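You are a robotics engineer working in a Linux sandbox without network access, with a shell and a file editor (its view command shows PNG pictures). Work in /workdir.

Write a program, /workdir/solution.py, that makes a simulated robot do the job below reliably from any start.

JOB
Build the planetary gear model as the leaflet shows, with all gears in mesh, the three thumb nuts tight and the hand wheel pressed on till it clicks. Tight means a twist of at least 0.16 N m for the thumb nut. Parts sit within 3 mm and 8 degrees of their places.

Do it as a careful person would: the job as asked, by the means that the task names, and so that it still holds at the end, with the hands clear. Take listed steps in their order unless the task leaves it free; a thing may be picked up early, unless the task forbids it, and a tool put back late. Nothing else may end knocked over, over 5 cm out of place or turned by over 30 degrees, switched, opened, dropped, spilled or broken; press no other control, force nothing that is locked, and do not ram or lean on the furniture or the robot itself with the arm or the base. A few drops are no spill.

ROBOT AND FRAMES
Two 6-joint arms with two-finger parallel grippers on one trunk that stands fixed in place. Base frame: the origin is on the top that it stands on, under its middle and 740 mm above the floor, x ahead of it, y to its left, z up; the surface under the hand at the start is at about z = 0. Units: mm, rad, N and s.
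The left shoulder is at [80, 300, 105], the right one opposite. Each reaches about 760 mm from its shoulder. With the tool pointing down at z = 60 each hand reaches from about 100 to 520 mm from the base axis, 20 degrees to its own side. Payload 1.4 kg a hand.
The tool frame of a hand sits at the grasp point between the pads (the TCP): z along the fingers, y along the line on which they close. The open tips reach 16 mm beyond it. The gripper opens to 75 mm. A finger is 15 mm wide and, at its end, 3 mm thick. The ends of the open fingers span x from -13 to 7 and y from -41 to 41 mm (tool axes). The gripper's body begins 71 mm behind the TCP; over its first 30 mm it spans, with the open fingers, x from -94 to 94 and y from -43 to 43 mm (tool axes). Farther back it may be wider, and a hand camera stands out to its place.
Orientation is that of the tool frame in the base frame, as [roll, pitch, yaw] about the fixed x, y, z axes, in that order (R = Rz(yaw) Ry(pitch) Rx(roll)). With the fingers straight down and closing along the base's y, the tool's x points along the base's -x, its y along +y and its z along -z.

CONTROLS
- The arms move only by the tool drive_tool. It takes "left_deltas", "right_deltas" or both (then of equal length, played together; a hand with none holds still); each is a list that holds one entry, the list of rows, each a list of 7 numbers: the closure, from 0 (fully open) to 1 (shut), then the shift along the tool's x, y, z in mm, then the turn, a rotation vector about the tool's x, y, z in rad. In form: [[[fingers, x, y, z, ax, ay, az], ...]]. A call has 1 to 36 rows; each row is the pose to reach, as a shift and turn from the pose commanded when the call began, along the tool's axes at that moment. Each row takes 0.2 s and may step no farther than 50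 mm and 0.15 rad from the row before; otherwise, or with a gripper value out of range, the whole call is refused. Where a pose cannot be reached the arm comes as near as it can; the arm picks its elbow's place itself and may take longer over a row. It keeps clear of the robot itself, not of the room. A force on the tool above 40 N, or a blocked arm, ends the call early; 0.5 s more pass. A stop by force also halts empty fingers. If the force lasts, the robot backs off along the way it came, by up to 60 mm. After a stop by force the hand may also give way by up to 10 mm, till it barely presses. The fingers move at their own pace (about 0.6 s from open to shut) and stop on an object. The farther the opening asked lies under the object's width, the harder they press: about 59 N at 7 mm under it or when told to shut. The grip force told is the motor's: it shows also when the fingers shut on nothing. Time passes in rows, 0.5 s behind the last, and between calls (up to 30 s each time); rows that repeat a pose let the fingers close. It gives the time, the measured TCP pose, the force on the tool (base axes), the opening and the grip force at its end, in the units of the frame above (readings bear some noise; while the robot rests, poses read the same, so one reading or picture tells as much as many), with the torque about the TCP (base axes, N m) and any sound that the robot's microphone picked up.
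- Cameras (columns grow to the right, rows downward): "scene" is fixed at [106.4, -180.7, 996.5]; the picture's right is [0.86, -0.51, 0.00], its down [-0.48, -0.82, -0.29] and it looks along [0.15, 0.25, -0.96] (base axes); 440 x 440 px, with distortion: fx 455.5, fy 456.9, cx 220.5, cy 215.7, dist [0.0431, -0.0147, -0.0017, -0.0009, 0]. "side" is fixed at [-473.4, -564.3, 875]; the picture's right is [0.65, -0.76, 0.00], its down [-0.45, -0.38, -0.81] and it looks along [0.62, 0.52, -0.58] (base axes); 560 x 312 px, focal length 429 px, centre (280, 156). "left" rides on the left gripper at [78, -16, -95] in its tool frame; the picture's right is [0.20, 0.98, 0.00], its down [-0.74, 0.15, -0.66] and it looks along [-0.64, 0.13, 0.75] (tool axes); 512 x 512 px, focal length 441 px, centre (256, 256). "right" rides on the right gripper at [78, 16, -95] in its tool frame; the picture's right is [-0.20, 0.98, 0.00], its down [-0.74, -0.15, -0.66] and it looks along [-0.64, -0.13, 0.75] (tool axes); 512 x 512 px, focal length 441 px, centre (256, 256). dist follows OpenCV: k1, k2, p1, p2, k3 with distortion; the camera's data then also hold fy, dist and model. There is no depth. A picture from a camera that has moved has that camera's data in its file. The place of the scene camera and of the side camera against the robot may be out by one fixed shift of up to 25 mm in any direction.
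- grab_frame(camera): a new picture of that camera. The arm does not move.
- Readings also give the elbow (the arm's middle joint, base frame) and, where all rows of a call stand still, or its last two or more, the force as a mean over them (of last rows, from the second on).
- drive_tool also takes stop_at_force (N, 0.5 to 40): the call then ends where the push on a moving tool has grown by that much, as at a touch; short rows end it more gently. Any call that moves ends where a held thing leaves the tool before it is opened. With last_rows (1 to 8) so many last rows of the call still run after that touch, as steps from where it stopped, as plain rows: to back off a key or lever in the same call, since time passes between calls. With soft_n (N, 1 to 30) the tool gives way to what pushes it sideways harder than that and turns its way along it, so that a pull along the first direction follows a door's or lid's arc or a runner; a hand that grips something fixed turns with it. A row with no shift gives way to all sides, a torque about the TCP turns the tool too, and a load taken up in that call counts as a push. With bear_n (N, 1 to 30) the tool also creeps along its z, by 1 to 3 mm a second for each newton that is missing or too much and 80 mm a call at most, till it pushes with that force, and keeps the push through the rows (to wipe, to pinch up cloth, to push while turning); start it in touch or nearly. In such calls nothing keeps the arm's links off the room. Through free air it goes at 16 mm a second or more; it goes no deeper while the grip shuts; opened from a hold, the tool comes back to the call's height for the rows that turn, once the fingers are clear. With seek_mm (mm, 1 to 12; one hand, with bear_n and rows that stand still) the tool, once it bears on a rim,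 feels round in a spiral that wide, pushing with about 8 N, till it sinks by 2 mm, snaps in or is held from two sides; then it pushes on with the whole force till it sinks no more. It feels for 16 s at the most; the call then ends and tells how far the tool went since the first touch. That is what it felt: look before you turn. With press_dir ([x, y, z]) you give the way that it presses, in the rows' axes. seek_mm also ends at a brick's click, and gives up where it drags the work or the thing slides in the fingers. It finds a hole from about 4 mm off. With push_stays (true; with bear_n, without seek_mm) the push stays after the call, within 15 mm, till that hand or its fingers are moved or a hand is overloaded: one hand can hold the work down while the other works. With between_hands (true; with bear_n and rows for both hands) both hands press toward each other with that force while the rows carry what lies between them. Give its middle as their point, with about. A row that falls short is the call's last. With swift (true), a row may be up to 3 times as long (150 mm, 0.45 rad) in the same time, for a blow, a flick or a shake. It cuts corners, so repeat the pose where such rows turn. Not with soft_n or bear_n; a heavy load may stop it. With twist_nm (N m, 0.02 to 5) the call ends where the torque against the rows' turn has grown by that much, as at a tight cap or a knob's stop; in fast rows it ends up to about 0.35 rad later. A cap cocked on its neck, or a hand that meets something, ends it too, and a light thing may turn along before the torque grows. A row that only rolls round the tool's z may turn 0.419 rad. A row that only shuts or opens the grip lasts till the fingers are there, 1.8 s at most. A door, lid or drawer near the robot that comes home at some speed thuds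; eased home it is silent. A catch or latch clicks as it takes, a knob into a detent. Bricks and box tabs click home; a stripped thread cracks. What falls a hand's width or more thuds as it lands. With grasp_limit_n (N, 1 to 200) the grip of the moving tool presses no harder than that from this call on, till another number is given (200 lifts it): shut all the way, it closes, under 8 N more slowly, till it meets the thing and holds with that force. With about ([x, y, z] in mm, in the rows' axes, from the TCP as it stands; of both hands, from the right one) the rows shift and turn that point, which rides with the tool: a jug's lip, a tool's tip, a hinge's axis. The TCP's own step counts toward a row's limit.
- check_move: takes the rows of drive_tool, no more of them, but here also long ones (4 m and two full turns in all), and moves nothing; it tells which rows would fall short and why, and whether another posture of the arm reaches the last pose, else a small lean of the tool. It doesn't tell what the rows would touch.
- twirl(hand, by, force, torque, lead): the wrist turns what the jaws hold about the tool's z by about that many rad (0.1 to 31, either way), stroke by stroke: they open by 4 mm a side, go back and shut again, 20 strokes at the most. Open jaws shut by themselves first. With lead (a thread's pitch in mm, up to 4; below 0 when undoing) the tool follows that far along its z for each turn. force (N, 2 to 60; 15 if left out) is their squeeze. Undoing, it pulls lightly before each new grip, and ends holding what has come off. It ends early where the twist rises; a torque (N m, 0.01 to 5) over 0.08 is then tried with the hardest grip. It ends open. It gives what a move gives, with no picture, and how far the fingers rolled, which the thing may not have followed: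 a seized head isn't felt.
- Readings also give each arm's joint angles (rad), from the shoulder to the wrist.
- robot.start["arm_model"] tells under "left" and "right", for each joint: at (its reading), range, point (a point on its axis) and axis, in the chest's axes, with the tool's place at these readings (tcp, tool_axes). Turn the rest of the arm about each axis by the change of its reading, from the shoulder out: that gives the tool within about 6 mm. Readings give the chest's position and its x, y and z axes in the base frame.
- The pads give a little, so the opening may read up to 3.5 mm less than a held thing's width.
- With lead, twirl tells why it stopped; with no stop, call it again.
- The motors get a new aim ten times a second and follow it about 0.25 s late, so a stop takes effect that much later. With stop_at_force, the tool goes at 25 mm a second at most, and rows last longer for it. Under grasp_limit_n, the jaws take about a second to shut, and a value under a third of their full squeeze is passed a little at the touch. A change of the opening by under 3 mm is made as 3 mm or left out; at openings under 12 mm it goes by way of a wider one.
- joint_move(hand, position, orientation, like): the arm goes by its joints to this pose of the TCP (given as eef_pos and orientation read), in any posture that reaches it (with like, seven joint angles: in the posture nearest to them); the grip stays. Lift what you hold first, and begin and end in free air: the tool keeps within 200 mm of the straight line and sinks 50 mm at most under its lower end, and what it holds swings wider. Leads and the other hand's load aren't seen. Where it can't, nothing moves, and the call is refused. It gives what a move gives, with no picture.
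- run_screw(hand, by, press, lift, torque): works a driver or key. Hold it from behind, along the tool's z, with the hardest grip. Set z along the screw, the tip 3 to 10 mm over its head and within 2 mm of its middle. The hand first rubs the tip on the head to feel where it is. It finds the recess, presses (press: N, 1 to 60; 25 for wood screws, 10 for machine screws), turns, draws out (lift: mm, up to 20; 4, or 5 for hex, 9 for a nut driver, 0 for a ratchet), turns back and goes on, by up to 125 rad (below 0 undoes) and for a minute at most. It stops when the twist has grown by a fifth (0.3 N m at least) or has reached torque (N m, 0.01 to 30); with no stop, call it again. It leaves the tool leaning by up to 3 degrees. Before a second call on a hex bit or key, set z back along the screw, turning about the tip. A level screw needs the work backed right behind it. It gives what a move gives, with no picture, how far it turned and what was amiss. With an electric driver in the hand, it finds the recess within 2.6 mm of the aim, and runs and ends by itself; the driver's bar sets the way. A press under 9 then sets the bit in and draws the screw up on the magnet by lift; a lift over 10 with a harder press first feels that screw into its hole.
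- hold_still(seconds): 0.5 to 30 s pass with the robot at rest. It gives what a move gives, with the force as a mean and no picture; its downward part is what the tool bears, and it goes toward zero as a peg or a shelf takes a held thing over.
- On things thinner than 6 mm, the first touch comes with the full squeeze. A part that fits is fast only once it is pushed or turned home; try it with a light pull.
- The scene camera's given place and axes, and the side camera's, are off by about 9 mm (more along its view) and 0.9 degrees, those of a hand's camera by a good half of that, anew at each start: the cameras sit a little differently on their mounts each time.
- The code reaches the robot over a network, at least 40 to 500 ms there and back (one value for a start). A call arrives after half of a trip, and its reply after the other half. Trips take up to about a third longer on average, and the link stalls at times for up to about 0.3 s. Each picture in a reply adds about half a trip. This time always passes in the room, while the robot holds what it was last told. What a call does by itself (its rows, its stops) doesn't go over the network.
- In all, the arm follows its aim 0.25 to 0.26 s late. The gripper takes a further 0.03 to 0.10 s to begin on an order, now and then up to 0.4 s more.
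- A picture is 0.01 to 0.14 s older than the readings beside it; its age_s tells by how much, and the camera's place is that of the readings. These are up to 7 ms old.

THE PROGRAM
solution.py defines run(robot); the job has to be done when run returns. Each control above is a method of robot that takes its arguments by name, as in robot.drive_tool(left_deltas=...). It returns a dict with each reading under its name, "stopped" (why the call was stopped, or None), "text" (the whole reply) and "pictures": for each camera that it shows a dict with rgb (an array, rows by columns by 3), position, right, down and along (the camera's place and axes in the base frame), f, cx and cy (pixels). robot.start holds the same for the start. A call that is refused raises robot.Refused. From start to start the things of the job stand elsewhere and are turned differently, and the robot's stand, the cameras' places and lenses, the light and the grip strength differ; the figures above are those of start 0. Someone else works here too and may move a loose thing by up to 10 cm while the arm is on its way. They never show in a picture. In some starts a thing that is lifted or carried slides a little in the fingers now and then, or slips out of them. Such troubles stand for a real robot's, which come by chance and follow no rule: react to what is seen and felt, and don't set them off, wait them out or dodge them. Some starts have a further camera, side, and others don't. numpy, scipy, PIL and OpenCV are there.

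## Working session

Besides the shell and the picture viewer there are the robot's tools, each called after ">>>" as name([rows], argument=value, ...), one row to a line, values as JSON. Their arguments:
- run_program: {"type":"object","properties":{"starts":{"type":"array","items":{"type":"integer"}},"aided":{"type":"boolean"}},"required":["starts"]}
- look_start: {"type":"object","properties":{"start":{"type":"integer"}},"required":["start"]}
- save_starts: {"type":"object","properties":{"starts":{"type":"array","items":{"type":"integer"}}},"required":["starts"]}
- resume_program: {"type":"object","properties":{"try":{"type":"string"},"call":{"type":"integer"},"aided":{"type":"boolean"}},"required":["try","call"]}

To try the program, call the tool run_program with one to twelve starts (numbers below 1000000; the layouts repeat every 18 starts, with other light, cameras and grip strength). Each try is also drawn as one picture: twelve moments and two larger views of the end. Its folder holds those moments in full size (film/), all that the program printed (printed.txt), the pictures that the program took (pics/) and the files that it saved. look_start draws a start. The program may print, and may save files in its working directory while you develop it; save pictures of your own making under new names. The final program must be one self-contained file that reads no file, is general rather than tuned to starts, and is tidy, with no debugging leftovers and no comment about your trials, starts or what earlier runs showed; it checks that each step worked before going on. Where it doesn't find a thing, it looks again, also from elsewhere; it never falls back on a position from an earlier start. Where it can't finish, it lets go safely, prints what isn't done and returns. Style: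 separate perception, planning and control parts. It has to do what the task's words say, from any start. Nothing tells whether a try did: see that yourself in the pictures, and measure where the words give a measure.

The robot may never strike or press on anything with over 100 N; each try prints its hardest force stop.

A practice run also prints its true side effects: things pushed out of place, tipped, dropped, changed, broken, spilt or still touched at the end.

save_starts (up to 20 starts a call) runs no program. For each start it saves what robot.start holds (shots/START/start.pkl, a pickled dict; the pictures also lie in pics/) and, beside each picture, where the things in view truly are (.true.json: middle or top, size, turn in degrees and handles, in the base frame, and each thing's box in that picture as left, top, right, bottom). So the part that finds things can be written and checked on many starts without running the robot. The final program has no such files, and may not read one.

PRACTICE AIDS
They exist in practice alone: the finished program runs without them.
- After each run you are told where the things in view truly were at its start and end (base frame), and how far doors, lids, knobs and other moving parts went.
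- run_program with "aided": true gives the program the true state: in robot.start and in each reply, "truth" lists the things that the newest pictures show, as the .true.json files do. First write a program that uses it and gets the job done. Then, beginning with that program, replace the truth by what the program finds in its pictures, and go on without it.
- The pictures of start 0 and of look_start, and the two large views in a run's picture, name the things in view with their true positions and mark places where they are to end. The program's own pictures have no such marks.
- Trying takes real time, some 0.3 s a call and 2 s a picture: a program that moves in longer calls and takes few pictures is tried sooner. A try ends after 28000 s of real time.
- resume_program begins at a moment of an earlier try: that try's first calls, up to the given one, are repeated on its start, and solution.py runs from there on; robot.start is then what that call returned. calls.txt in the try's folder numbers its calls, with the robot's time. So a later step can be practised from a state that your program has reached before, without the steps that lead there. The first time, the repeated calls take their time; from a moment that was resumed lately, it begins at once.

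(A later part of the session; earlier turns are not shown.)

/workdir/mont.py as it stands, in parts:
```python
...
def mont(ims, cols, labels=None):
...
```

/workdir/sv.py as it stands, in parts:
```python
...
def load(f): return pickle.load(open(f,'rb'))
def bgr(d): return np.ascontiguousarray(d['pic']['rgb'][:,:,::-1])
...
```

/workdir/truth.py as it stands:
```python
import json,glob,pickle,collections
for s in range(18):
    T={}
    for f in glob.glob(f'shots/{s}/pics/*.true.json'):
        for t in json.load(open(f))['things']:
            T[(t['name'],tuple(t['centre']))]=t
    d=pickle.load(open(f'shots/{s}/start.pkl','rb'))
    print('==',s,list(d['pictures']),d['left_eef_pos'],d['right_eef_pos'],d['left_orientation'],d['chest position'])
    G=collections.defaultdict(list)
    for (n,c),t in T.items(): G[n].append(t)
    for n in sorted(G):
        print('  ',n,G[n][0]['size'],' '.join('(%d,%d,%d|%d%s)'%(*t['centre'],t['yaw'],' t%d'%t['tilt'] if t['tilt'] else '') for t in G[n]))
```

```bash
cd /workdir; cat base0.py; cat err0.py; cat sv.py; cat solution.py
```

```text
from vis0 import *
from sv import load
from mont import mont
import sys
FV,FX=pickle.load(open('fing.pkl','rb'))
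def setmask(pic,M,w):
    m=np.zeros((512,512),np.uint8); T=inv(M)
        P=FV[i]*[1,s,1]+[0,s*w/2,0]; top=np.array([[6,0,-70],[6,26,-70],[-70,0,-60],[-70,20,-60]])*[1,s,1]+[0,s*w/2,0]
        for Q in (P[[1,2,3,4,5]],np.r_[P[[0,1,5,6,7]],top,[[6,s*w/2,-12]]]):
            cv2.fillConvexPoly(m,cv2.convexHull(pic.proj(app(T,Q)).astype(np.int32)),1)
    cv2.fillConvexPoly(m,cv2.convexHull(pic.proj(app(T,[[x,y,z] for x in(8,-60) for y in(-60,60) for z in(-64,-85)])).astype(np.int32)),1)
    pic.mask=1-cv2.dilate(m,np.ones((7,7),np.uint8))
GEO=dict(half=75.,pr=36.,r=3.75,h=51.,tip=14.6,rt=3.,hc=28.,rc=2.3,cone=1.9,ch=1.5,r2=4.03,rcp=3.75,bev=1.35)
def posts(g=GEO): return g['pr']*np.array([[np.cos(a),np.sin(a),0] for a in np.radians([0,120,240])])
def bedges(eye,g=GEO,part='all',keep=None):
    E=[]
    for k in range(4):
        R=rz(k*np.pi/2); e=R.T@eye; h,z=(g['half'],-g['bev']) if e[0]-75+e[2]>0 else (g['half']-g['bev'],0)
        E.append(line(R@[h,-73,z],R@[h,73,z],-24))
    if part=='all':
        for c in posts(g):
            z=g['h']-g['tip']
            E+=[flanks(c,g['r'],2,z-1,7,eye),flanks(c,g['r2'],z+1,g['h']-g['ch']-.5,4,eye),rim(c,g['r2'],z,6,eye,1),rim(c,g['rt'],g['h'],10,eye),rim(c,g['r'],0,4,eye,1)]
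        c=np.zeros(3); z=g['hc']-g['cone']
        E+=[flanks(c,g['rcp'],2,z-1,6,eye),rim(c,g['rcp'],z,6,eye,1),rim(c,g['rc'],g['hc'],8,eye),rim(c,g['rcp'],0,4,eye,1)]
    E=np.vstack(E)
    if keep is None: keep=~hidden(E[:,:3],eye,[(*c[:2],-1,2.5,0,50) for c in posts(g)])
    return (E[keep],keep) if part=='all' and g is not GEO else E[keep]
def find_base(pic,C,box,n=4):
    s=2.; xs=np.arange(box[0]-120,box[1]+120,s); ys=np.arange(box[2]-120,box[3]+120,s); X,Y=np.meshgrid(xs,ys,indexing='ij')
    def rect(img,z):
        P=app(inv(C),np.stack([X,Y,z+0*X],-1)); uv=pic.proj(P); return samp(img,uv),pic.free(uv)&(P[...,2]>20)
    L=np.log(pic.img.max(2)+12); lum,ok=rect(cv2.GaussianBlur(L,(0,0),1.5),24); lum=lum[...,0]
    ok=cv2.erode(ok.astype(np.uint8),np.ones((3,3)))>0
    gx=cv2.Sobel(lum,-1,0,1,scale=1/4)*ok; gy=cv2.Sobel(lum,-1,1,0,scale=1/4)*ok
    G=np.log(pic.img.min(2)+12); top=cv2.morphologyEx(G,cv2.MORPH_TOPHAT,cv2.getStructuringElement(2,(31,31)))
    top=cv2.GaussianBlur(np.minimum(top,.8),(0,0),3)
    tips=[]
    for z in (69,52):
        a,o=rect(top,z); tips.append(cv2.GaussianBlur(cv2.dilate(a[...,0]*o,np.ones((3,3))),(0,0),1))
    m=60; W=(len(xs)-2*m,len(ys)-2*m)
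    sh=lambda A,d: A[m+int(round(d[0]/s)):,m+int(round(d[1]/s)):][:W[0],:W[1]]
    side={}
    for a in range(0,360,6):
        nn=np.array([np.cos(np.radians(a)),np.sin(np.radians(a))]); t=np.array([-nn[1],nn[0]])
        r=np.clip(gx*nn[0]+gy*nn[1]-np.abs(gx*t[0]+gy*t[1]),0,.25).astype(np.float32)*4
        r=cv2.GaussianBlur(cv2.dilate(r,np.ones((5,5))),(0,0),1.5); side[a]=sum(sh(r,nn*76+t*u) for u in np.linspace(-60,60,7))/7
    col,_=rect(cv2.GaussianBlur(pic.img,(0,0),2),24); sat=1-col.min(2)/(col.max(2)+8); ref=np.percentile(lum[ok],70) if ok.any() else 0
    slate=np.where(ok,np.clip((ref-lum)*3,0,1)*np.clip((.45-sat)*8,0,1),.5).astype(np.float32)
    inside=sh(cv2.blur(slate,(55,55)),(0,0))
    S=inside*3+np.array([sum(side[(a+k*90)%360] for k in range(4))*.5+sum(sh(tips[0],p) for p in posts()@rz(np.radians(a)).T)+sh(tips[1],(0,0)) for a in range(0,360,6)])
    out=[]
    for k in range(n):
        a,i,j=np.unravel_index(S.argmax(),S.shape); out.append((S.max(),pose(rz(np.radians(a*6)),[xs[i+m],ys[j+m],24])))
        for da in range(-2,3): S[(a+da)%60,max(0,i-5):i+6,max(0,j-5):j+6]=0
    return out
PR=np.diag([1/15**2]*3+[1/.08**2]*3)
def locate(pic,C,box):
    best=None
    for sc,B in find_base(pic,C,box):
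        T=inv(C)@B
        T1=fit(pic,T,lambda e:bedges(e),PR,(16,12,8,6,4,3,2),T)
        if best is None or T1[2]>best[2]: best=T1
    return best
if __name__=='__main__':
    O=[]
    for f in sorted(glob.glob('runs/003*/snap*base.pkl')+glob.glob('runs/004*/snap*.pkl')):
        d=load(f); st=int(f.split('start')[1].split('/')[0]); s=d['side']; pic=Pic(d['pic']); M=mount(s)@twist(FX[(st,s)])
        setmask(pic,M,75); C=pic.T0@twist(FX[(st,s)])
        T,H,sc,n=locate(pic,C,(200,400,-130,280)); tr=d['truth'][0]
        B=C@T; O.append(dict(f=f,st=st,side=s,T=T,H=H,sc=sc,n=n,C0=pic.T0,read=d['read'],truth=tr,M=M))
        print(f[5:],s,'%.2f'%sc,n,B[:3,3]-tr['centre'],np.degrees(logv(rz(np.radians(tr['yaw']+90)).T@B[:3,:3])))
    pickle.dump(O,open('obs.pkl','wb'))
from vis0 import *
from devlib import Kin, J6
from scipy.optimize import least_squares
import sys
O=[o for o in pickle.load(open('obs.pkl','rb')) if o['sc']>.42]
O=[o for o in O if np.linalg.norm(logv(rz(np.radians(o['truth']['yaw']+90)).T@(o['C0']@o['T'])[:3,:3]))<.25]
FV,FX=pickle.load(open('fing.pkl','rb'))
def loads(K,q):
    R,p,ax,pt=K.fk(q)
    cm=[(pt[1]+pt[2])/2,(pt[2]+pt[3])/2,(pt[3]+pt[4])/2,pt[5]*.7+p*.3]; m=[1.2,1.,.5,1.]; first=[1,2,3,5]
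    return np.array([sum(mm*np.cross(c-pt[j],[0,0,-9.81e-3])@ax[j] for c,mm,f in zip(cm,m,first) if f>=j) for j in range(6)])
def prep(o,K,src):
    s=o['side']; r=o['read']; q=np.array(r[s+'_joint angles'])[J6]
    if src=='eef': q=K.ik(np.array(r[s+'_eef_pos']),Rot.from_euler('xyz',r[s+'_orientation']).as_matrix(),q)
    if src=='cam': T=o['C0']@inv(mount(s)); q=K.ik(T[:3,3],T[:3,:3],q)
    return q
def run(st,side,src,use,verbose=True):
    L=[o for o in O if o['st']==st and o['side']==side]
    if len(L)<15: return
    K=Kin(pickle.load(open(f'shots/{st}/start.pkl','rb')),side)
    Q=[prep(o,K,src) for o in L]; TQ=[loads(K,q) for q in Q]; tr=L[0]['truth']
    DIR=[np.sign(Q[i]-Q[i-1]) for i in range(len(Q))]
    B0=pose(rz(np.radians(tr['yaw']+90)),[*tr['centre'][:2],25])
    blocks=dict(base=[.3,.3,.1,1e-4,1e-4,.005],off=[.05]*6,mount=[5]*3+[.02]*3,sag=[1e-6,.01,.01,.03,.05,1e-6],foot=[15]*3+[.02,.02,1e-5],shift=[15]*3,gain=[.02]*6,back=[.01]*6,link=[3]*4,tool=[5]*3+[.05]*3)
    if 'mount' not in use: blocks['mount']=[.3,.1,.3,.002,.002,.002]
    blocks={k:np.array(v) for k,v in blocks.items() if k in use or k in('base','mount')}
    def split(x):
        P={};i=0
        for k,v in blocks.items(): P[k]=x[i:i+len(v)]*v; i+=len(v)
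        return P
    def errs(x):
        P=split(x); out=[]; z=np.zeros(6)
        for o,q,t,d in zip(L,Q,TQ,DIR):
            qq=q+P.get('off',z)+P.get('sag',z)*t+P.get('gain',z)*(q-[0,.5,1.3,1.3,1.57,0])+P.get('back',z)*d
            R,p,ax,pt=K.fk(qq)
            if 'link' in P: l=P['link']; p=p+l[0]*(pt[2]-pt[1])/264+l[1]*(pt[3]-pt[2])/252+l[2]*ax[1]+l[3]*(pt[4]-pt[3])/80
            F=pose(p=K.pt[0]); F=pose(p=P.get('shift',z[:3]))@F@twist(P.get('foot',z))@inv(F)
            C=F@pose(R,p)@twist(P.get('tool',z))@o['M']@twist(P['mount']); out.append(untwist(inv(o['T'])@inv(C)@B0@twist(P['base'])))
        return np.array(out)
    Wh=[np.linalg.cholesky(np.linalg.inv(np.linalg.inv(o['H'])*.5+np.diag([.2**2]*3+[.001**2]*3))).T for o in L]
    f=lambda x: np.r_[np.concatenate([W@e for W,e in zip(Wh,errs(x))]),x]
    s=least_squares(f,np.zeros(sum(map(len,blocks.values()))),loss='soft_l1',f_scale=2); e=errs(s.x); P=split(s.x)
    print(st,side,src,use,len(L),'rms',e[:,:3].std(0),np.degrees(e[:,3:].std(0)),'cost %.0f'%s.cost)
    if verbose:
        for k,v in P.items():
            if k!='base': print('    ',k,v if k in('link','shift') else np.r_[v[:3],np.degrees(v[3:])] if k in('mount','foot','tool') else np.degrees(v))
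    return e,Q
if __name__=='__main__':
    for st,side in ((5,'left'),(5,'right'),(13,'left'),(13,'right'),(3,'left'),(3,'right'),(7,'left'),(8,'right'),(2,'left')):
        for use in(['off','shift'],['off','shift','sag'],['off','shift','sag','mount'],['off','shift','sag','back'],['off','sag','mount','foot','gain','link','back']): run(st,side,'cam',use,use==['off','shift','sag','back'])
import sys,pickle,cv2,glob,numpy as np
from mont import mont
def load(f): return pickle.load(open(f,'rb'))
def bgr(d): return np.ascontiguousarray(d['pic']['rgb'][:,:,::-1])
if __name__=='__main__':
    out=sys.argv[1]; cols=int(sys.argv[2]); s=float(sys.argv[3])
    ims=[cv2.resize(cv2.rotate(bgr(load(f)),cv2.ROTATE_180),None,fx=s,fy=s,interpolation=cv2.INTER_CUBIC if s>1 else cv2.INTER_AREA) for f in sys.argv[4:]]
    cv2.imwrite(out,mont(ims,cols,[f.split('/')[-1][4:-4] for f in sys.argv[4:]]))
import sys; sys.path.insert(0,'/workdir')
from devlib import *
def run(robot):
    pickle.dump({k:v for k,v in robot.start.items() if k!='pictures'},open('start.pkl','wb'))
    L=Arm(robot,'left'); R=Arm(robot,'right')
    L.go([200,100,110],down(-1.6)); R.go([200,-150,110],down(1.2))
    R.go([200,-170,110],down(1.2,0.3))
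    for A in (L,):
        for g in (0,.3,.6,.8,1):
            A.grip(g); A.grip(g); A.snap('f%d'%A.w)
    L.grip(.6)
    L.go([230,60,110],down(-1.0)); 
    R.go([200,-120,130],down(1.3,0.75))
    for yaw in (-1.5,-0.7,0,0.6):
        L.go([230,60,115],down(yaw)); R.take(L.r); R.snap('other')
    L.go([230,160,115],down(-1.5)); L.go([230,300,115],down(0))
    R.go([200,-100,110],down(1.6))
    for A in (R,):
        for g in (0,.3,.6,.8,1):
            A.grip(g); A.grip(g); A.snap('f%d'%A.w)
    R.go([200,-300,110],down(0))
    t=[t for t in robot.start['truth'] if t['name']=='sun gear'][0]['centre']
    L.grip(0)
    for yaw,pitch in ((0,0),(-.6,.45),(-1.5,0),(0.3,.5)):
        L.go([t[0],t[1],100],down(yaw,pitch));L.go([t[0]+10,t[1]+5,80],down(yaw,pitch),hold=1); L.snap('sun'); L.by([0,0,20])
```

```bash
cd /workdir; ls runs runs/003_start5 runs/005_start13 | head -120; python3 truth.py; cat mont.py; cat shots/0/pics/*scene.true.json | head -60
```

```text
runs:
002_start5
003_start5
004_start13
004_start2
004_start3
004_start5
004_start7
004_start8
005_start13

runs/003_start5:
calls.txt
film
film.png
pics
printed.txt
snap001_base.pkl
snap002_base.pkl
snap003_base.pkl
snap004_base.pkl
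snap005_base.pkl
snap006_base.pkl
snap007_base.pkl
snap008_base.pkl
snap009_base.pkl
snap010_base.pkl
snap011_fingers.pkl
snap012_fingers.pkl
snap013_fingers.pkl
snap014_fingers.pkl
snap015_fingers.pkl
snap016_bridge.pkl
snap017_bridge.pkl
snap018_ring.pkl
snap019_ring.pkl
snap020_planet.pkl
snap021_planet.pkl
snap022_sun.pkl
snap023_sun.pkl
snap024_wheel.pkl
snap025_wheel.pkl
snap026_nut.pkl
snap027_nut.pkl
snap028_sleeve.pkl
snap029_sleeve.pkl
snap030_bearing.pkl
snap031_bearing.pkl
snap032_spacer.pkl
snap033_spacer.pkl
solution.py

runs/005_start13:
calls.txt
film
film.png
pics
printed.txt
snap001_f75.pkl
snap002_f53.pkl
snap003_f30.pkl
snap004_f15.pkl
snap005_f0.pkl
snap006_other.pkl
snap007_other.pkl
snap008_other.pkl
snap009_other.pkl
snap010_f75.pkl
snap011_f53.pkl
snap012_f30.pkl
snap013_f15.pkl
snap014_f0.pkl
snap015_sun.pkl
snap016_sun.pkl
snap017_sun.pkl
snap018_sun.pkl
solution.py
start.pkl
== 0 ['scene', 'right', 'left', 'side'] [399.6, 297.1, 121.0] [398.6, -298.2, 131.4] [-3.137, 0.007, -3.138] [0.2, -0.0, 105.0]
   gear bridge [84.0, 73.0, 6.0] (425,307,23|-90)
   gear spacer [18.0, 18.0, 8.0] (280,-5,10|-90) (280,-65,10|-90) (280,-125,10|-90) (280,-185,10|-90)
   pillar sleeve [13.0, 13.0, 18.0] (396,-5,15|-90) (396,-65,15|-90) (396,-125,15|-90)
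   planet bearing [22.0, 22.0, 7.0] (338,-5,18|-90) (338,-65,18|-90) (338,-125,18|-90)
   planet gear [41.0, 41.0, 12.0] (292,421,12|-90) (292,349,12|-90)
   ring gear [132.0, 132.0, 20.0] (420,443,16|-90)
   slate gear base [150.0, 150.0, 76.0] (330,148,38|-83)
   sun gear [41.0, 41.0, 46.0] (220,368,26|-123 t9)
== 1 ['scene', 'right', 'left', 'side'] [398.8, 297.1, 131.4] [399.1, -297.7, 130.8] [-3.137, 0.005, -3.14] [0.0, 0.0, 104.9]
   gear spacer [18.0, 18.0, 8.0] (280,-105,10|-90) (280,-165,10|-90) (280,-225,10|-90) (203,-327,4|108)
   pillar sleeve [13.0, 13.0, 18.0] (396,-105,15|-90) (396,-165,15|-90) (396,-225,15|-90)
   planet bearing [22.0, 22.0, 7.0] (338,-105,18|-90) (338,-165,18|-90) (338,-225,18|-90)
   planet gear [41.0, 41.0, 12.0] (292,393,12|-90) (292,321,12|-90) (341,237,12|166)
   ring gear [132.0, 132.0, 20.0] (420,343,16|-90)
   slate gear base [150.0, 150.0, 76.0] (321,35,38|-86)
   sun gear [41.0, 41.0, 46.0] (137,191,23|41)
== 2 ['scene', 'right', 'left', 'side'] [399.2, 296.9, 128.0] [400.2, -297.9, 130.8] [-3.136, 0.005, -3.138] [0.0, -0.0, 105.0]
   gear spacer [18.0, 18.0, 8.0] (280,-105,10|-90) (280,-165,10|-90) (280,-225,10|-90) (194,-216,4|109)
   pillar sleeve [13.0, 13.0, 18.0] (347,-371,9|65) (396,-165,15|-90) (396,-225,15|-90)
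   planet bearing [22.0, 22.0, 7.0] (338,-105,18|-90) (338,-165,18|-90) (338,-225,18|-90)
   planet gear [41.0, 41.0, 12.0] (292,393,12|-90) (292,321,12|-90) (361,232,12|88)
   ring gear [132.0, 132.0, 20.0] (423,374,16|125)
   slate gear base [150.0, 150.0, 76.0] (333,55,38|-89)
   sun gear [41.0, 41.0, 46.0] (163,220,23|-45)
== 3 ['scene', 'right', 'left', 'side'] [399.6, 297.2, 120.8] [399.1, -297.1, 131.0] [-3.136, 0.009, -3.136] [-0.0, 0.1, 105.0]
   gear bridge [84.0, 73.0, 6.0] (425,207,23|-90)
   gear spacer [18.0, 18.0, 8.0] (280,-105,10|-90) (280,-165,10|-90) (280,-225,10|-90) (255,-327,10|-40)
   pillar sleeve [13.0, 13.0, 18.0] (396,-105,15|-90) (396,-165,15|-90) (396,-225,15|-90)
   planet bearing [22.0, 22.0, 7.0] (338,-105,18|-90) (338,-165,18|-90) (338,-225,18|-90)
   planet gear [41.0, 41.0, 12.0] (292,321,12|-90) (369,234,12|-106)
   ring gear [132.0, 132.0, 20.0] (420,343,16|-90)
   slate gear base [150.0, 150.0, 76.0] (315,44,38|-80)
   sun gear [41.0, 41.0, 46.0] (197,223,23|90)
== 4 ['scene', 'right', 'left', 'side'] [399.1, 297.5, 132.0] [399.2, -297.3, 130.9] [-3.135, 0.007, -3.138] [0.1, 0.1, 104.9]
   gear spacer [18.0, 18.0, 8.0] (369,-339,4|-24) (280,-165,10|-90) (280,-225,10|-90) (283,-341,4|-131)
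   pillar sleeve [13.0, 13.0, 18.0] (396,-105,15|-90) (396,-165,15|-90) (396,-225,15|-90)
   planet bearing [22.0, 22.0, 7.0] (338,-105,18|-90) (338,-165,18|-90) (338,-225,18|-90)
   planet gear [41.0, 41.0, 12.0] (292,393,12|-90) (292,321,12|-90) (292,249,12|-90)
   ring gear [132.0, 132.0, 20.0] (420,343,16|-90)
   slate gear base [150.0, 150.0, 76.0] (314,42,38|-85)
   sun gear [41.0, 41.0, 46.0] (156,243,23|20)
== 5 ['scene', 'right', 'left', 'side'] [397.3, 296.9, 132.7] [400.0, -297.5, 130.9] [-3.136, -0.004, -3.138] [0.1, -0.1, 105.1]
   gear spacer [18.0, 18.0, 8.0] (280,-105,10|-90) (280,-165,10|-90) (280,-225,10|-90) (280,-285,10|-90)
   pillar sleeve [13.0, 13.0, 18.0] (396,-105,15|-90) (396,-165,15|-90) (396,-225,15|-90)
   planet bearing [22.0, 22.0, 7.0] (338,-105,18|-90) (338,-165,18|-90) (338,-225,18|-90)
   planet gear [41.0, 41.0, 12.0] (292,393,12|-90) (292,321,12|-90) (292,249,12|-90)
   ring gear [132.0, 132.0, 20.0] (420,343,16|-90)
   slate gear base [150.0, 150.0, 76.0] (324,37,38|-90)
   sun gear [41.0, 41.0, 46.0] (151,302,23|6)
== 6 ['scene', 'right', 'left', 'side'] [397.9, 297.2, 134.5] [398.4, -297.1, 130.9] [-3.135, 0.004, -3.139] [0.1, 0.0, 104.8]
   gear spacer [18.0, 18.0, 8.0] (280,-105,10|-90) (280,-165,10|-90) (280,-225,10|-90) (205,-337,4|-47)
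   pillar sleeve [13.0, 13.0, 18.0] (396,-105,15|-90) (396,-165,15|-90) (396,-225,15|-90)
   planet bearing [22.0, 22.0, 7.0] (338,-105,18|-90) (338,-165,18|-90) (338,-225,18|-90)
   planet gear [41.0, 41.0, 12.0] (292,393,12|-90) (292,321,12|-90) (292,249,12|-90)
   ring gear [132.0, 132.0, 20.0] (420,343,16|-90)
   slate gear base [150.0, 150.0, 76.0] (320,42,38|-91)
   sun gear [41.0, 41.0, 46.0] (197,293,23|-19)
== 7 ['scene', 'right', 'left', 'side'] [398.9, 297.2, 131.6] [399.5, -297.9, 130.7] [-3.136, 0.005, -3.138] [-0.1, -0.0, 104.8]
   gear spacer [18.0, 18.0, 8.0] (286,-227,10|63) (230,-65,10|-90) (230,-125,10|-90) (242,-227,10|-168)
   pillar sleeve [13.0, 13.0, 18.0] (346,-5,15|-90) (346,-65,15|-90) (346,-125,15|-90)
   planet bearing [22.0, 22.0, 7.0] (288,-5,18|-90) (288,-65,18|-90) (288,-125,18|-90)
   planet gear [41.0, 41.0, 12.0] (244,492,12|-89) (244,420,12|-89) (245,348,12|-89)
   ring gear [132.0, 132.0, 20.0] (372,443,16|-89)
   slate gear base [150.0, 150.0, 76.0] (261,139,38|-89)
   sun gear [41.0, 41.0, 46.0] (245,276,29|-89)
== 8 ['scene', 'right', 'left', 'side'] [397.5, 299.7, 132.3] [398.1, -297.4, 130.9] [3.133, -0.002, -3.136] [-0.2, -0.1, 105.0]
   gear spacer [18.0, 18.0, 8.0] (280,-205,10|-90) (280,-265,10|-90) (280,-325,10|-90) (193,-377,4|-37)
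   pillar sleeve [13.0, 13.0, 18.0] (396,-205,15|-90) (396,-265,15|-90) (396,-325,15|-90)
   planet bearing [22.0, 22.0, 7.0] (338,-205,18|-90) (338,-265,18|-90) (338,-325,18|-90)
   planet gear [41.0, 41.0, 12.0] (292,293,12|-90) (292,221,12|-90) (292,149,12|-90)
   ring gear [132.0, 132.0, 20.0] (420,243,16|-90)
   slate gear base [150.0, 150.0, 76.0] (333,-54,38|-81)
   sun gear [41.0, 41.0, 46.0] (129,120,23|-84)
== 9 ['scene', 'right', 'left', 'side'] [399.6, 296.9, 115.0] [398.5, -297.5, 131.2] [-3.137, 0.009, -3.138] [-0.0, -0.1, 105.3]
   gear spacer [18.0, 18.0, 8.0] (280,-5,10|-90) (280,-65,10|-90) (280,-125,10|-90) (171,-177,4|-13)
   pillar sleeve [13.0, 13.0, 18.0] (396,-5,15|-90) (396,-65,15|-90) (396,-125,15|-90)
   planet bearing [22.0, 22.0, 7.0] (338,-5,18|-90) (338,-65,18|-90) (338,-125,18|-90)
   planet gear [41.0, 41.0, 12.0] (296,493,12|-90) (370,336,12|-123) (295,349,12|-90)
   ring gear [132.0, 132.0, 20.0] (424,442,16|-90)
   slate gear base [150.0, 150.0, 76.0] (330,145,38|-89)
   sun gear [41.0, 41.0, 46.0] (184,424,23|-34)
== 10 ['scene', 'right', 'left', 'side'] [398.5, 297.3, 135.6] [397.8, -297.6, 131.3] [-3.138, 0.002, -3.136] [0.1, -0.0, 105.0]
   gear bridge [84.0, 73.0, 6.0] (425,307,23|-90)
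   gear spacer [18.0, 18.0, 8.0] (280,-5,10|-90) (280,-65,10|-90) (280,-125,10|-90)
   pillar sleeve [13.0, 13.0, 18.0] (509,-226,9|129) (396,-65,15|-90) (396,-125,15|-90)
   planet bearing [22.0, 22.0, 7.0] (338,-5,18|-90) (338,-65,18|-90) (338,-125,18|-90)
   planet gear [41.0, 41.0, 12.0] (292,493,12|-90) (292,421,12|-90) (377,329,12|-102)
   ring gear [132.0, 132.0, 20.0] (420,443,16|-90)
   slate gear base [150.0, 150.0, 76.0] (313,142,38|-83)
   sun gear [41.0, 41.0, 46.0] (224,407,26|-46 t11)
== 11 ['scene', 'right', 'left', 'side'] [399.6, 297.3, 117.1] [397.4, -296.7, 131.4] [-3.137, 0.007, -3.137] [-0.1, 0.0, 105.1]
   gear spacer [18.0, 18.0, 8.0] (280,-105,10|-90) (280,-165,10|-90) (280,-225,10|-90) (209,-375,4|-174)
   pillar sleeve [13.0, 13.0, 18.0] (396,-105,15|-90) (396,-165,15|-90) (396,-225,15|-90)
   planet bearing [22.0, 22.0, 7.0] (338,-105,18|-90) (338,-165,18|-90) (338,-225,18|-90)
   planet gear [41.0, 41.0, 12.0] (307,394,12|-90) (306,322,12|-90) (306,250,12|-90)
   ring gear [132.0, 132.0, 20.0] (434,344,16|-90)
   slate gear base [150.0, 150.0, 76.0] (314,50,38|-92)
   sun gear [41.0, 41.0, 46.0] (196,288,23|-54)
== 12 ['scene', 'right', 'left', 'side'] [399.3, 296.9, 123.7] [399.7, -297.5, 131.1] [-3.135, 0.005, -3.138] [0.0, 0.1, 105.1]
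   gear bridge [84.0, 73.0, 6.0] (375,357,23|-90)
   gear spacer [18.0, 18.0, 8.0] (428,-185,8|100 t30) (230,-15,10|-90) (230,-75,10|-90) (48,-154,4|31)
   pillar sleeve [13.0, 13.0, 18.0] (346,-15,15|-90) (346,-75,15|-90)
   planet bearing [22.0, 22.0, 7.0] (288,45,18|-90) (288,-15,18|-90) (288,-75,18|-90)
   planet gear [41.0, 41.0, 12.0] (262,572,12|4 t17) (242,471,12|-90) (242,399,12|-90)
   ring gear [132.0, 132.0, 20.0] (427,499,16|-86)
   slate gear base [150.0, 150.0, 76.0] (286,198,38|-97)
   sun gear [41.0, 41.0, 46.0] (159,388,23|-138)
== 13 ['scene', 'right', 'left', 'side'] [399.8, 297.3, 115.0] [400.0, -297.5, 130.8] [-3.136, 0.009, -3.138] [0.0, -0.0, 104.9]
   gear spacer [18.0, 18.0, 8.0] (280,-105,10|-90) (280,-165,10|-90) (280,-225,10|-90) (189,-355,4|-5)
   pillar sleeve [13.0, 13.0, 18.0] (396,-105,15|-90) (396,-165,15|-90) (396,-225,15|-90)
   planet bearing [22.0, 22.0, 7.0] (338,-105,18|-90) (338,-165,18|-90) (338,-225,18|-90)
   planet gear [41.0, 41.0, 12.0] (292,393,12|-90) (292,321,12|-90) (292,249,12|-90)
   ring gear [132.0, 132.0, 20.0] (497,365,16|-141)
   slate gear base [150.0, 150.0, 76.0] (317,53,38|-91)
   sun gear [41.0, 41.0, 46.0] (292,177,29|-90)
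== 14 ['scene', 'right', 'left', 'side'] [397.2, 297.4, 132.0] [398.5, -297.2, 131.1] [-3.136, -0.004, -3.138] [0.1, 0.0, 105.0]
   gear spacer [18.0, 18.0, 8.0] (277,-212,10|-87) (280,-272,10|-87) (284,-332,10|-87) (287,-392,10|-87)
   pillar sleeve [13.0, 13.0, 18.0] (393,-206,15|-87) (396,-265,15|-87) (400,-325,15|-87)
   planet bearing [22.0, 22.0, 7.0] (335,-209,18|-87) (338,-269,18|-87) (342,-329,18|-87)
   planet gear [41.0, 41.0, 12.0] (296,324,11|-118 t15) (292,221,12|-90) (347,130,12|-153)
   ring gear [132.0, 132.0, 20.0] (420,243,16|-90)
   slate gear base [150.0, 150.0, 76.0] (312,-53,38|-91)
   sun gear [41.0, 41.0, 46.0] (127,160,23|-74)
== 15 ['scene', 'right', 'left', 'side'] [397.2, 296.8, 136.9] [396.7, -297.2, 130.3] [-3.135, -0.003, -3.138] [-0.1, -0.1, 105.0]
   gear spacer [18.0, 18.0, 8.0] (225,69,10|-91) (223,9,10|-91) (222,-51,10|-91) (108,-130,4|-174)
   pillar sleeve [13.0, 13.0, 18.0] (341,66,15|-91) (339,6,15|-91) (338,-54,15|-91)
   planet bearing [22.0, 22.0, 7.0] (283,68,18|-91) (281,8,18|-91) (280,-52,18|-91)
   planet gear [41.0, 41.0, 12.0] (242,543,12|-90) (242,471,12|-90) (242,399,12|-90)
   ring gear [132.0, 132.0, 20.0] (370,493,16|-90)
   slate gear base [150.0, 150.0, 76.0] (267,207,38|-91)
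   sun gear [41.0, 41.0, 46.0] (59,427,23|105)
== 16 ['scene', 'right', 'left', 'side'] [398.5, 297.3, 134.5] [399.4, -297.4, 130.9] [-3.136, 0.002, -3.136] [-0.1, 0.1, 105.1]
   gear spacer [18.0, 18.0, 8.0] (280,-205,10|-90) (280,-265,10|-90) (280,-325,10|-90) (181,-492,4|82)
   pillar sleeve [13.0, 13.0, 18.0] (396,-205,15|-90) (396,-265,15|-90) (396,-325,15|-90)
   planet bearing [22.0, 22.0, 7.0] (338,-205,18|-90) (338,-265,18|-90) (338,-325,18|-90)
   planet gear [41.0, 41.0, 12.0] (292,293,12|-90) (292,221,12|-90) (357,234,12|114)
   ring gear [132.0, 132.0, 20.0] (476,241,16|-88)
   slate gear base [150.0, 150.0, 76.0] (320,-55,38|-90)
   sun gear [41.0, 41.0, 46.0] (103,167,23|19)
== 17 ['scene', 'right', 'left', 'side'] [398.3, 297.2, 138.1] [399.6, -297.6, 130.7] [-3.138, 0.002, -3.138] [-0.0, 0.1, 105.0]
   gear spacer [18.0, 18.0, 8.0] (301,-440,4|67) (280,-265,10|-90) (280,-325,10|-90) (192,-424,4|-60)
   pillar sleeve [13.0, 13.0, 18.0] (396,-205,15|-90) (396,-265,15|-90) (396,-325,15|-90)
   planet bearing [22.0, 22.0, 7.0] (338,-205,18|-90) (338,-265,18|-90) (338,-325,18|-90)
   planet gear [41.0, 41.0, 12.0] (292,293,12|-90) (292,221,12|-90) (363,142,12|-95)
   ring gear [132.0, 132.0, 20.0] (420,243,16|-90)
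   slate gear base [150.0, 150.0, 76.0] (320,-53,38|-96)
   sun gear [41.0, 41.0, 46.0] (63,91,23|7)
import sys, cv2, numpy as np
def mont(ims, cols, labels=None):
    h=max(i.shape[0] for i in ims); w=max(i.shape[1] for i in ims)
    rows=(len(ims)+cols-1)//cols
    M=np.zeros((rows*h,cols*w,3),np.uint8)
    for k,i in enumerate(ims):
        r,c=divmod(k,cols)
        M[r*h:r*h+i.shape[0],c*w:c*w+i.shape[1]]=i
        if labels: cv2.putText(M,str(labels[k]),(c*w+4,r*h+16),cv2.FONT_HERSHEY_SIMPLEX,0.5,(0,255,255),1,cv2.LINE_AA)
    return M
if __name__=='__main__':
    out=sys.argv[1]; cols=int(sys.argv[2]); s=float(sys.argv[3])
    ims=[cv2.resize(cv2.imread(f),None,fx=s,fy=s,interpolation=cv2.INTER_CUBIC if s>1 else cv2.INTER_AREA) for f in sys.argv[4:]]
    cv2.imwrite(out,mont(ims,cols,[f[-28:] for f in sys.argv[4:]]))
{"time_s": 0.0, "things": [{"name": "slate gear base", "centre": [330.0, 148.0, 38.0], "size": [150.0, 150.0, 76.0], "yaw": -83.0, "tilt": 0, "foot_top_z": [0.0, 76.0], "box": [187, 124, 279, 212]}, {"name": "gear spacer", "centre": [280.0, -5.0, 10.0], "size": [18.0, 18.0, 8.0], "yaw": -90.0, "tilt": 0, "foot_top_z": [6.0, 14.0], "box": [245, 229, 254, 238]}, {"name": "gear spacer", "centre": [280.0, -65.0, 10.0], "size": [18.0, 18.0, 8.0], "yaw": -90.0, "tilt": 0, "foot_top_z": [6.0, 14.0], "box": [260, 252, 269, 261]}, {"name": "gear spacer", "centre": [280.0, -125.0, 10.0], "size": [18.0, 18.0, 8.0], "yaw": -90.0, "tilt": 0, "foot_top_z": [6.0, 14.0], "box": [275, 276, 284, 284]}, {"name": "gear spacer", "centre": [280.0, -185.0, 10.0], "size": [18.0, 18.0, 8.0], "yaw": -90.0, "tilt": 0, "foot_top_z": [6.0, 14.0], "box": [291, 299, 300, 308]}, {"name": "planet bearing", "centre": [338.0, -5.0, 18.0], "size": [22.0, 22.0, 7.0], "yaw": -90.0, "tilt":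 0, "foot_top_z": [14.0, 21.0], "box": [267, 214, 277, 225]}, {"name": "pillar sleeve", "centre": [396.0, -5.0, 15.0], "size": [13.0, 13.0, 18.0], "yaw": -90.0, "tilt": 0, "foot_top_z": [6.0, 24.0], "box": [290, 203, 297, 211]}, {"name": "planet bearing", "centre": [338.0, -65.0, 18.0], "size": [22.0, 22.0, 7.0], "yaw": -90.0, "tilt": 0, "foot_top_z": [14.0, 21.0], "box": [282, 237, 292, 247]}, {"name": "planet gear", "centre": [292.0, 421.0, 12.0], "size": [41.0, 41.0, 12.0], "yaw": -90.0, "tilt": 0, "foot_top_z": [6.0, 18.0], "box": [152, 76, 169, 94]}, {"name": "pillar sleeve", "centre": [396.0, -65.0, 15.0], "size": [13.0, 13.0, 18.0], "yaw": -90.0, "tilt": 0, "foot_top_z": [6.0, 24.0], "box": [305, 225, 313, 233]}, {"name": "planet bearing", "centre": [338.0, -125.0, 18.0], "size": [22.0, 22.0, 7.0], "yaw": -90.0, "tilt": 0, "foot_top_z": [14.0, 21.0], "box": [297, 260, 308, 271]}, {"name": "planet gear", "centre": [292.0, 349.0, 12.0], "size": [41.0, 41.0, 12.0], "yaw": -90.0, "tilt": 0, "foot_top_z": [6.0, 18.0], "box": [167, 99, 185, 117]}, {"name": "pillar sleeve", "centre": [396.0, -125.0, 15.0], "size": [13.0, 13.0, 18.0], "yaw": -90.0, "tilt": 0, "foot_top_z": [6.0, 24.0], "box": [321, 248, 328, 255]}, {"name": "sun gear", "centre": [220.0, 368.0, 26.0], "size": [41.0, 41.0, 46.0], "yaw": -123.0, "tilt": 9, "foot_top_z": [-1.0, 53.0], "box": [138, 107, 156, 126]}, {"name": "ring gear", "centre": [420.0, 443.0, 16.0], "size": [132.0, 132.0, 20.0], "yaw": -90.0, "tilt": 0, "foot_top_z": [6.0, 26.0], "box": [175, 28, 227, 80]}, {"name": "gear bridge", "centre": [425.0, 307.0, 23.0], "size": [84.0, 73.0, 6.0], "yaw": -90.0, "tilt": 0, "foot_top_z": [20.0, 26.0], "box": [212, 84, 246, 113]}]}
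```

View /workdir/start0/pics/000_scene.png

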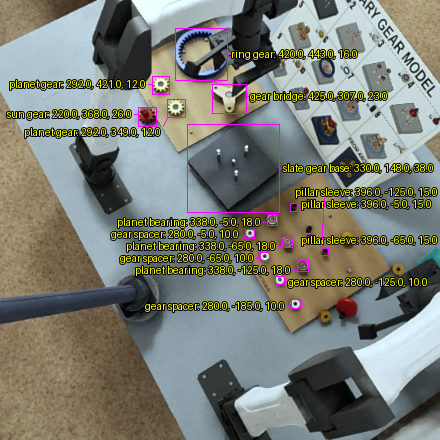

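```bash
cd /workdir; python3 sv.py view/a.png 3 1 runs/003_start5/snap01[6-9]*.pkl runs/003_start5/snap02[0-1]*.pkl; python3 sv.py view/b.png 3 1 runs/003_start5/snap02[4-9]*.pkl;  python3 sv.py view/c.png 3 1 runs/003_start5/snap03[0-3]*.pkl runs/005_start13/snap01[56]*.pkl
```

```text
(no output)
```

View /workdir/view/a.png

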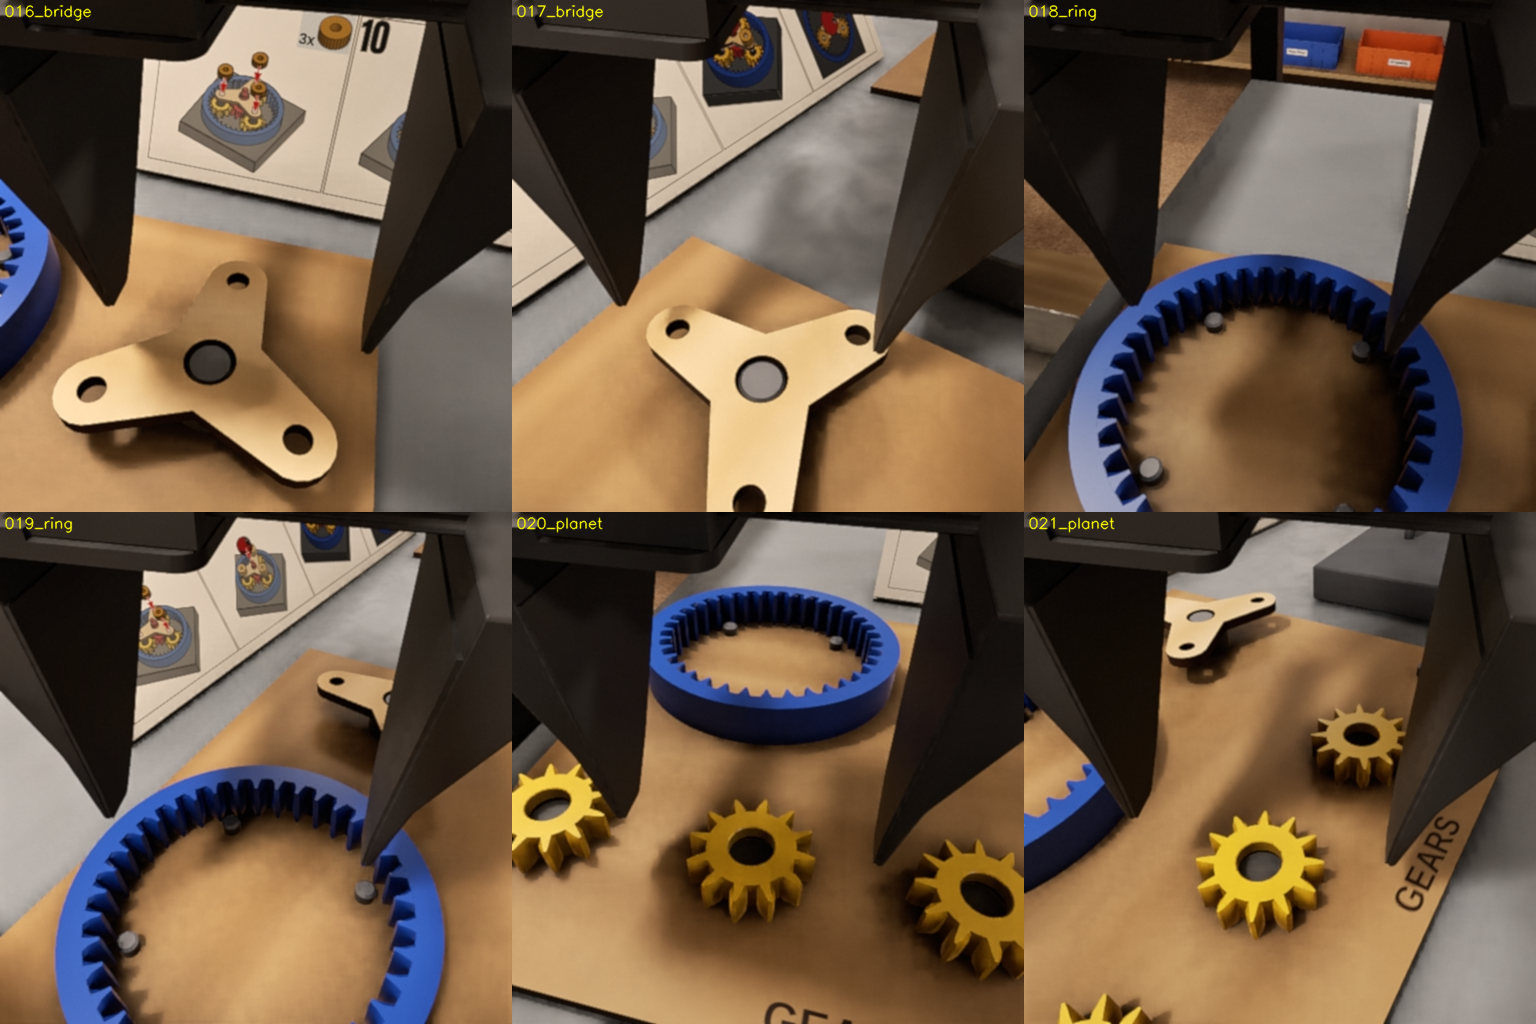

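View /workdir/view/b.png

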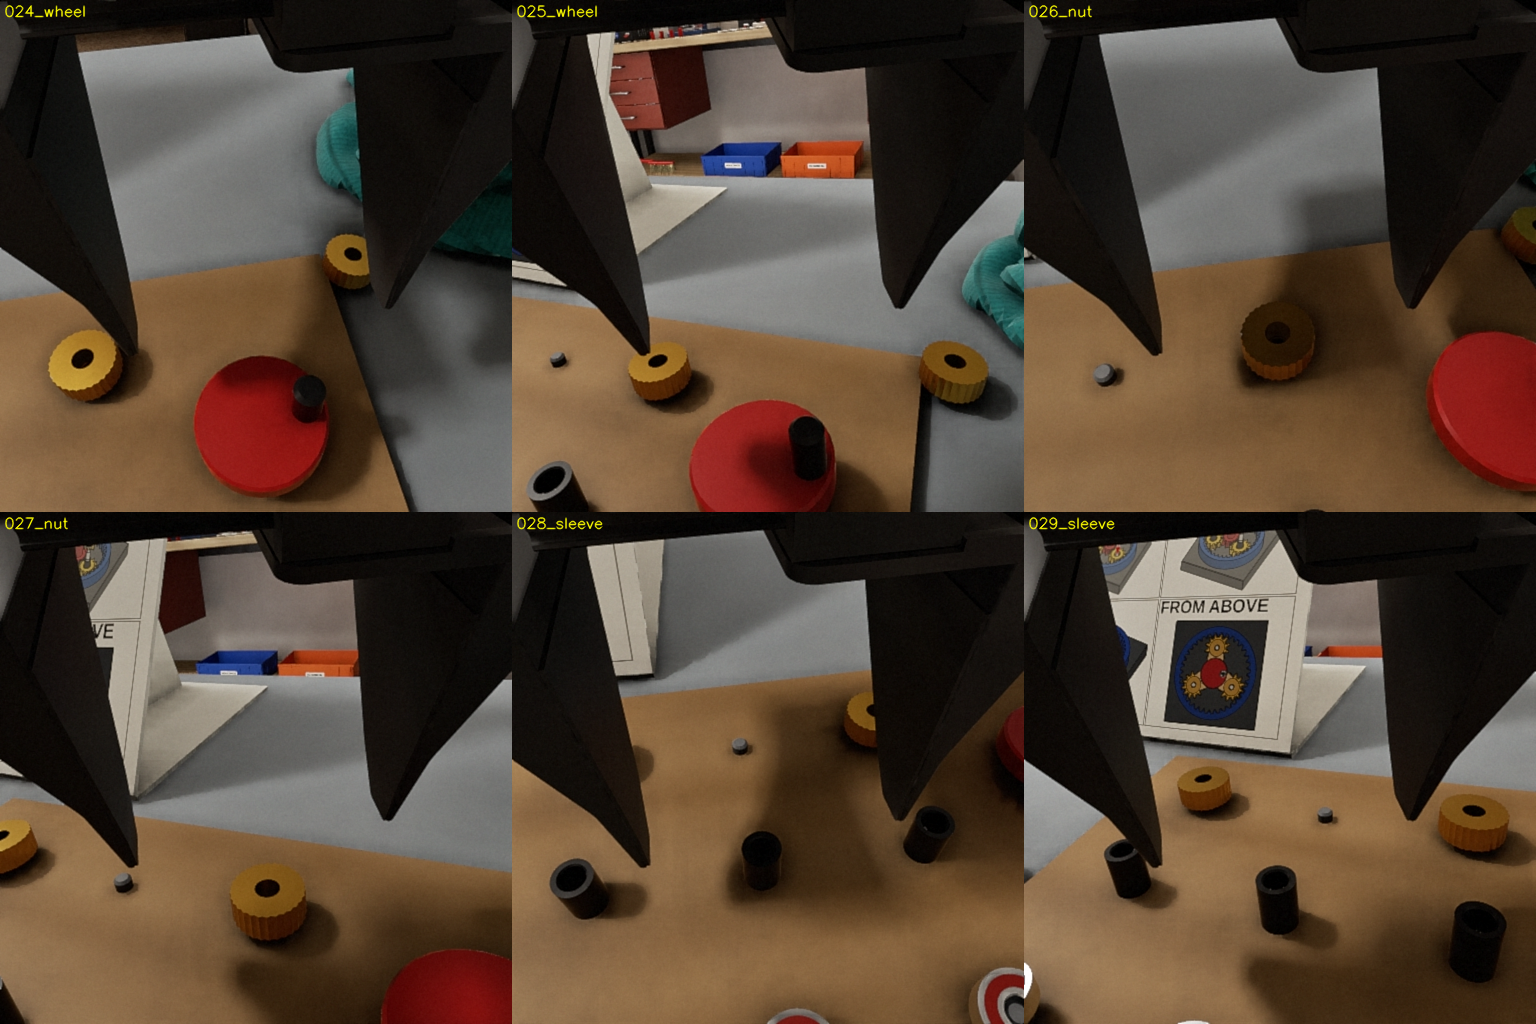

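View /workdir/view/c.png

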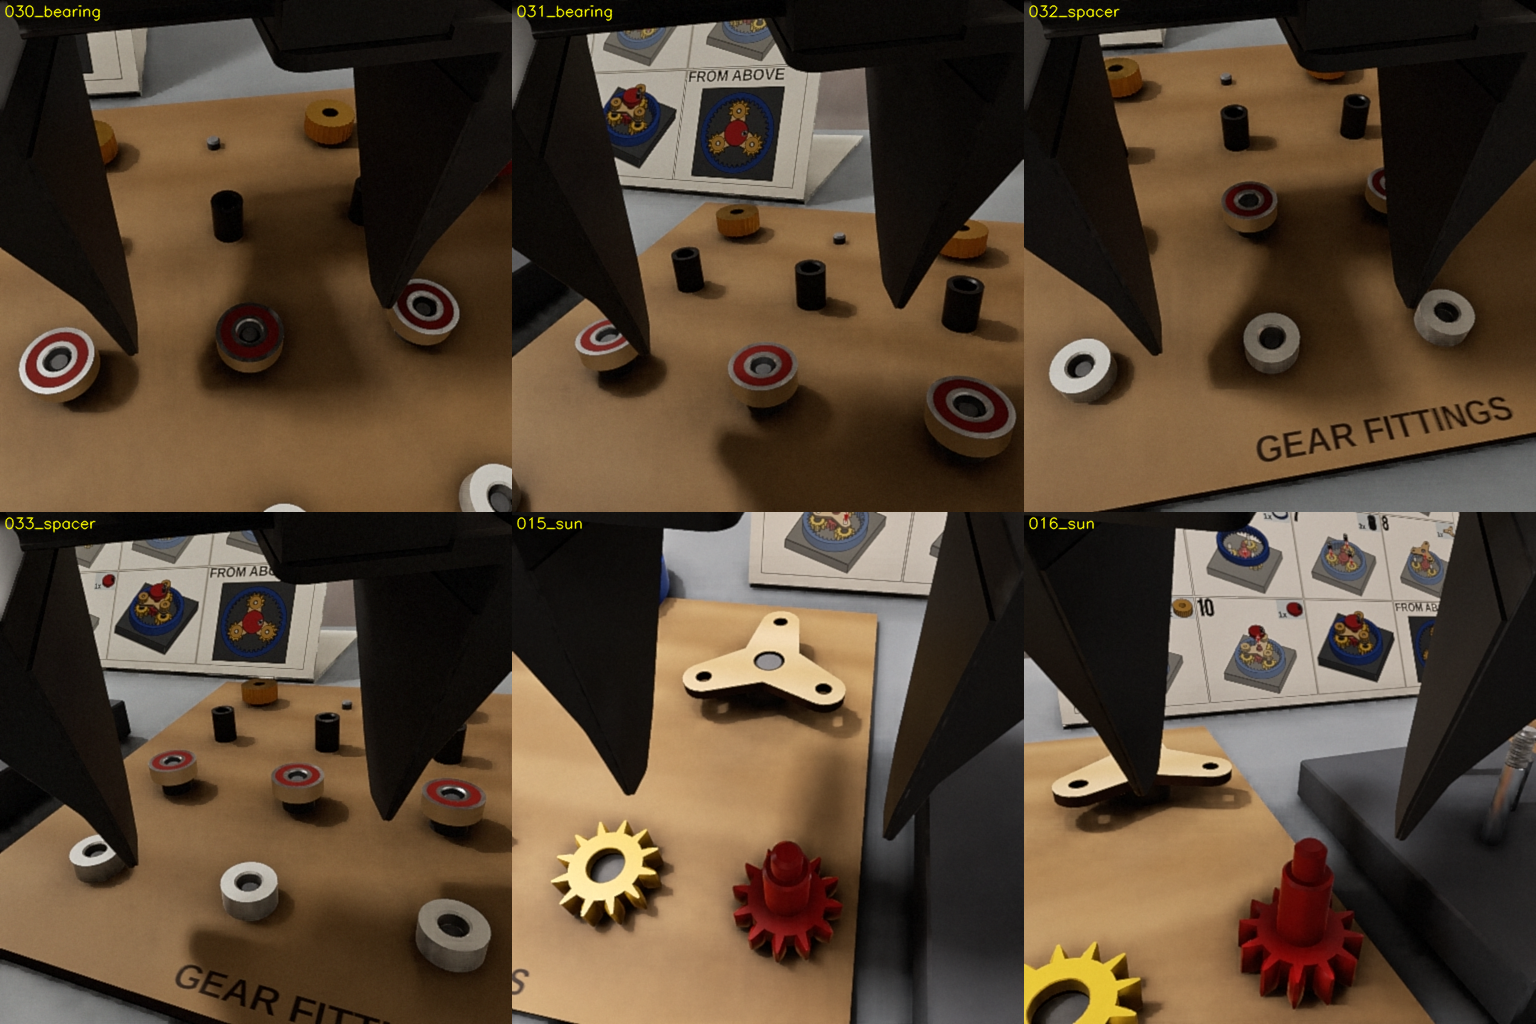

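```bash
cd /workdir; cat > crop.py <<'E'
import sys,cv2,numpy as np,glob
from sv import load,bgr
from mont import mont
def crop(f,u,v,r,size=384,g=.7):
    im=cv2.rotate(bgr(load(glob.glob(f)[0])),cv2.ROTATE_180)
    im=cv2.getRectSubPix(im,(2*r,2*r),(u,v)); im=(255*(im/255.)**g).astype(np.uint8)
    return cv2.resize(im,(size,size),interpolation=cv2.INTER_CUBIC)
if __name__=='__main__':
    d='runs/003_start5/snap0'; e='runs/005_start13/snap0'
    L=[(d+'32*',248,343,42),(d+'33*',452,422,48),(d+'31*',250,375,48),(d+'31*',457,415,55),(d+'29*',252,388,44),(d+'27*',268,390,50),(d+'24*',262,420,80),(d+'21*',236,360,75),(d+'20*',238,350,75),(e+'16*',278,410,95),(e+'15*',275,390,70),(d+'19*',230,310,80)]
    cv2.imwrite('view/a.png',mont([crop(*a) for a in L],4))
E
python3 crop.py
```

```text
(no output)
```

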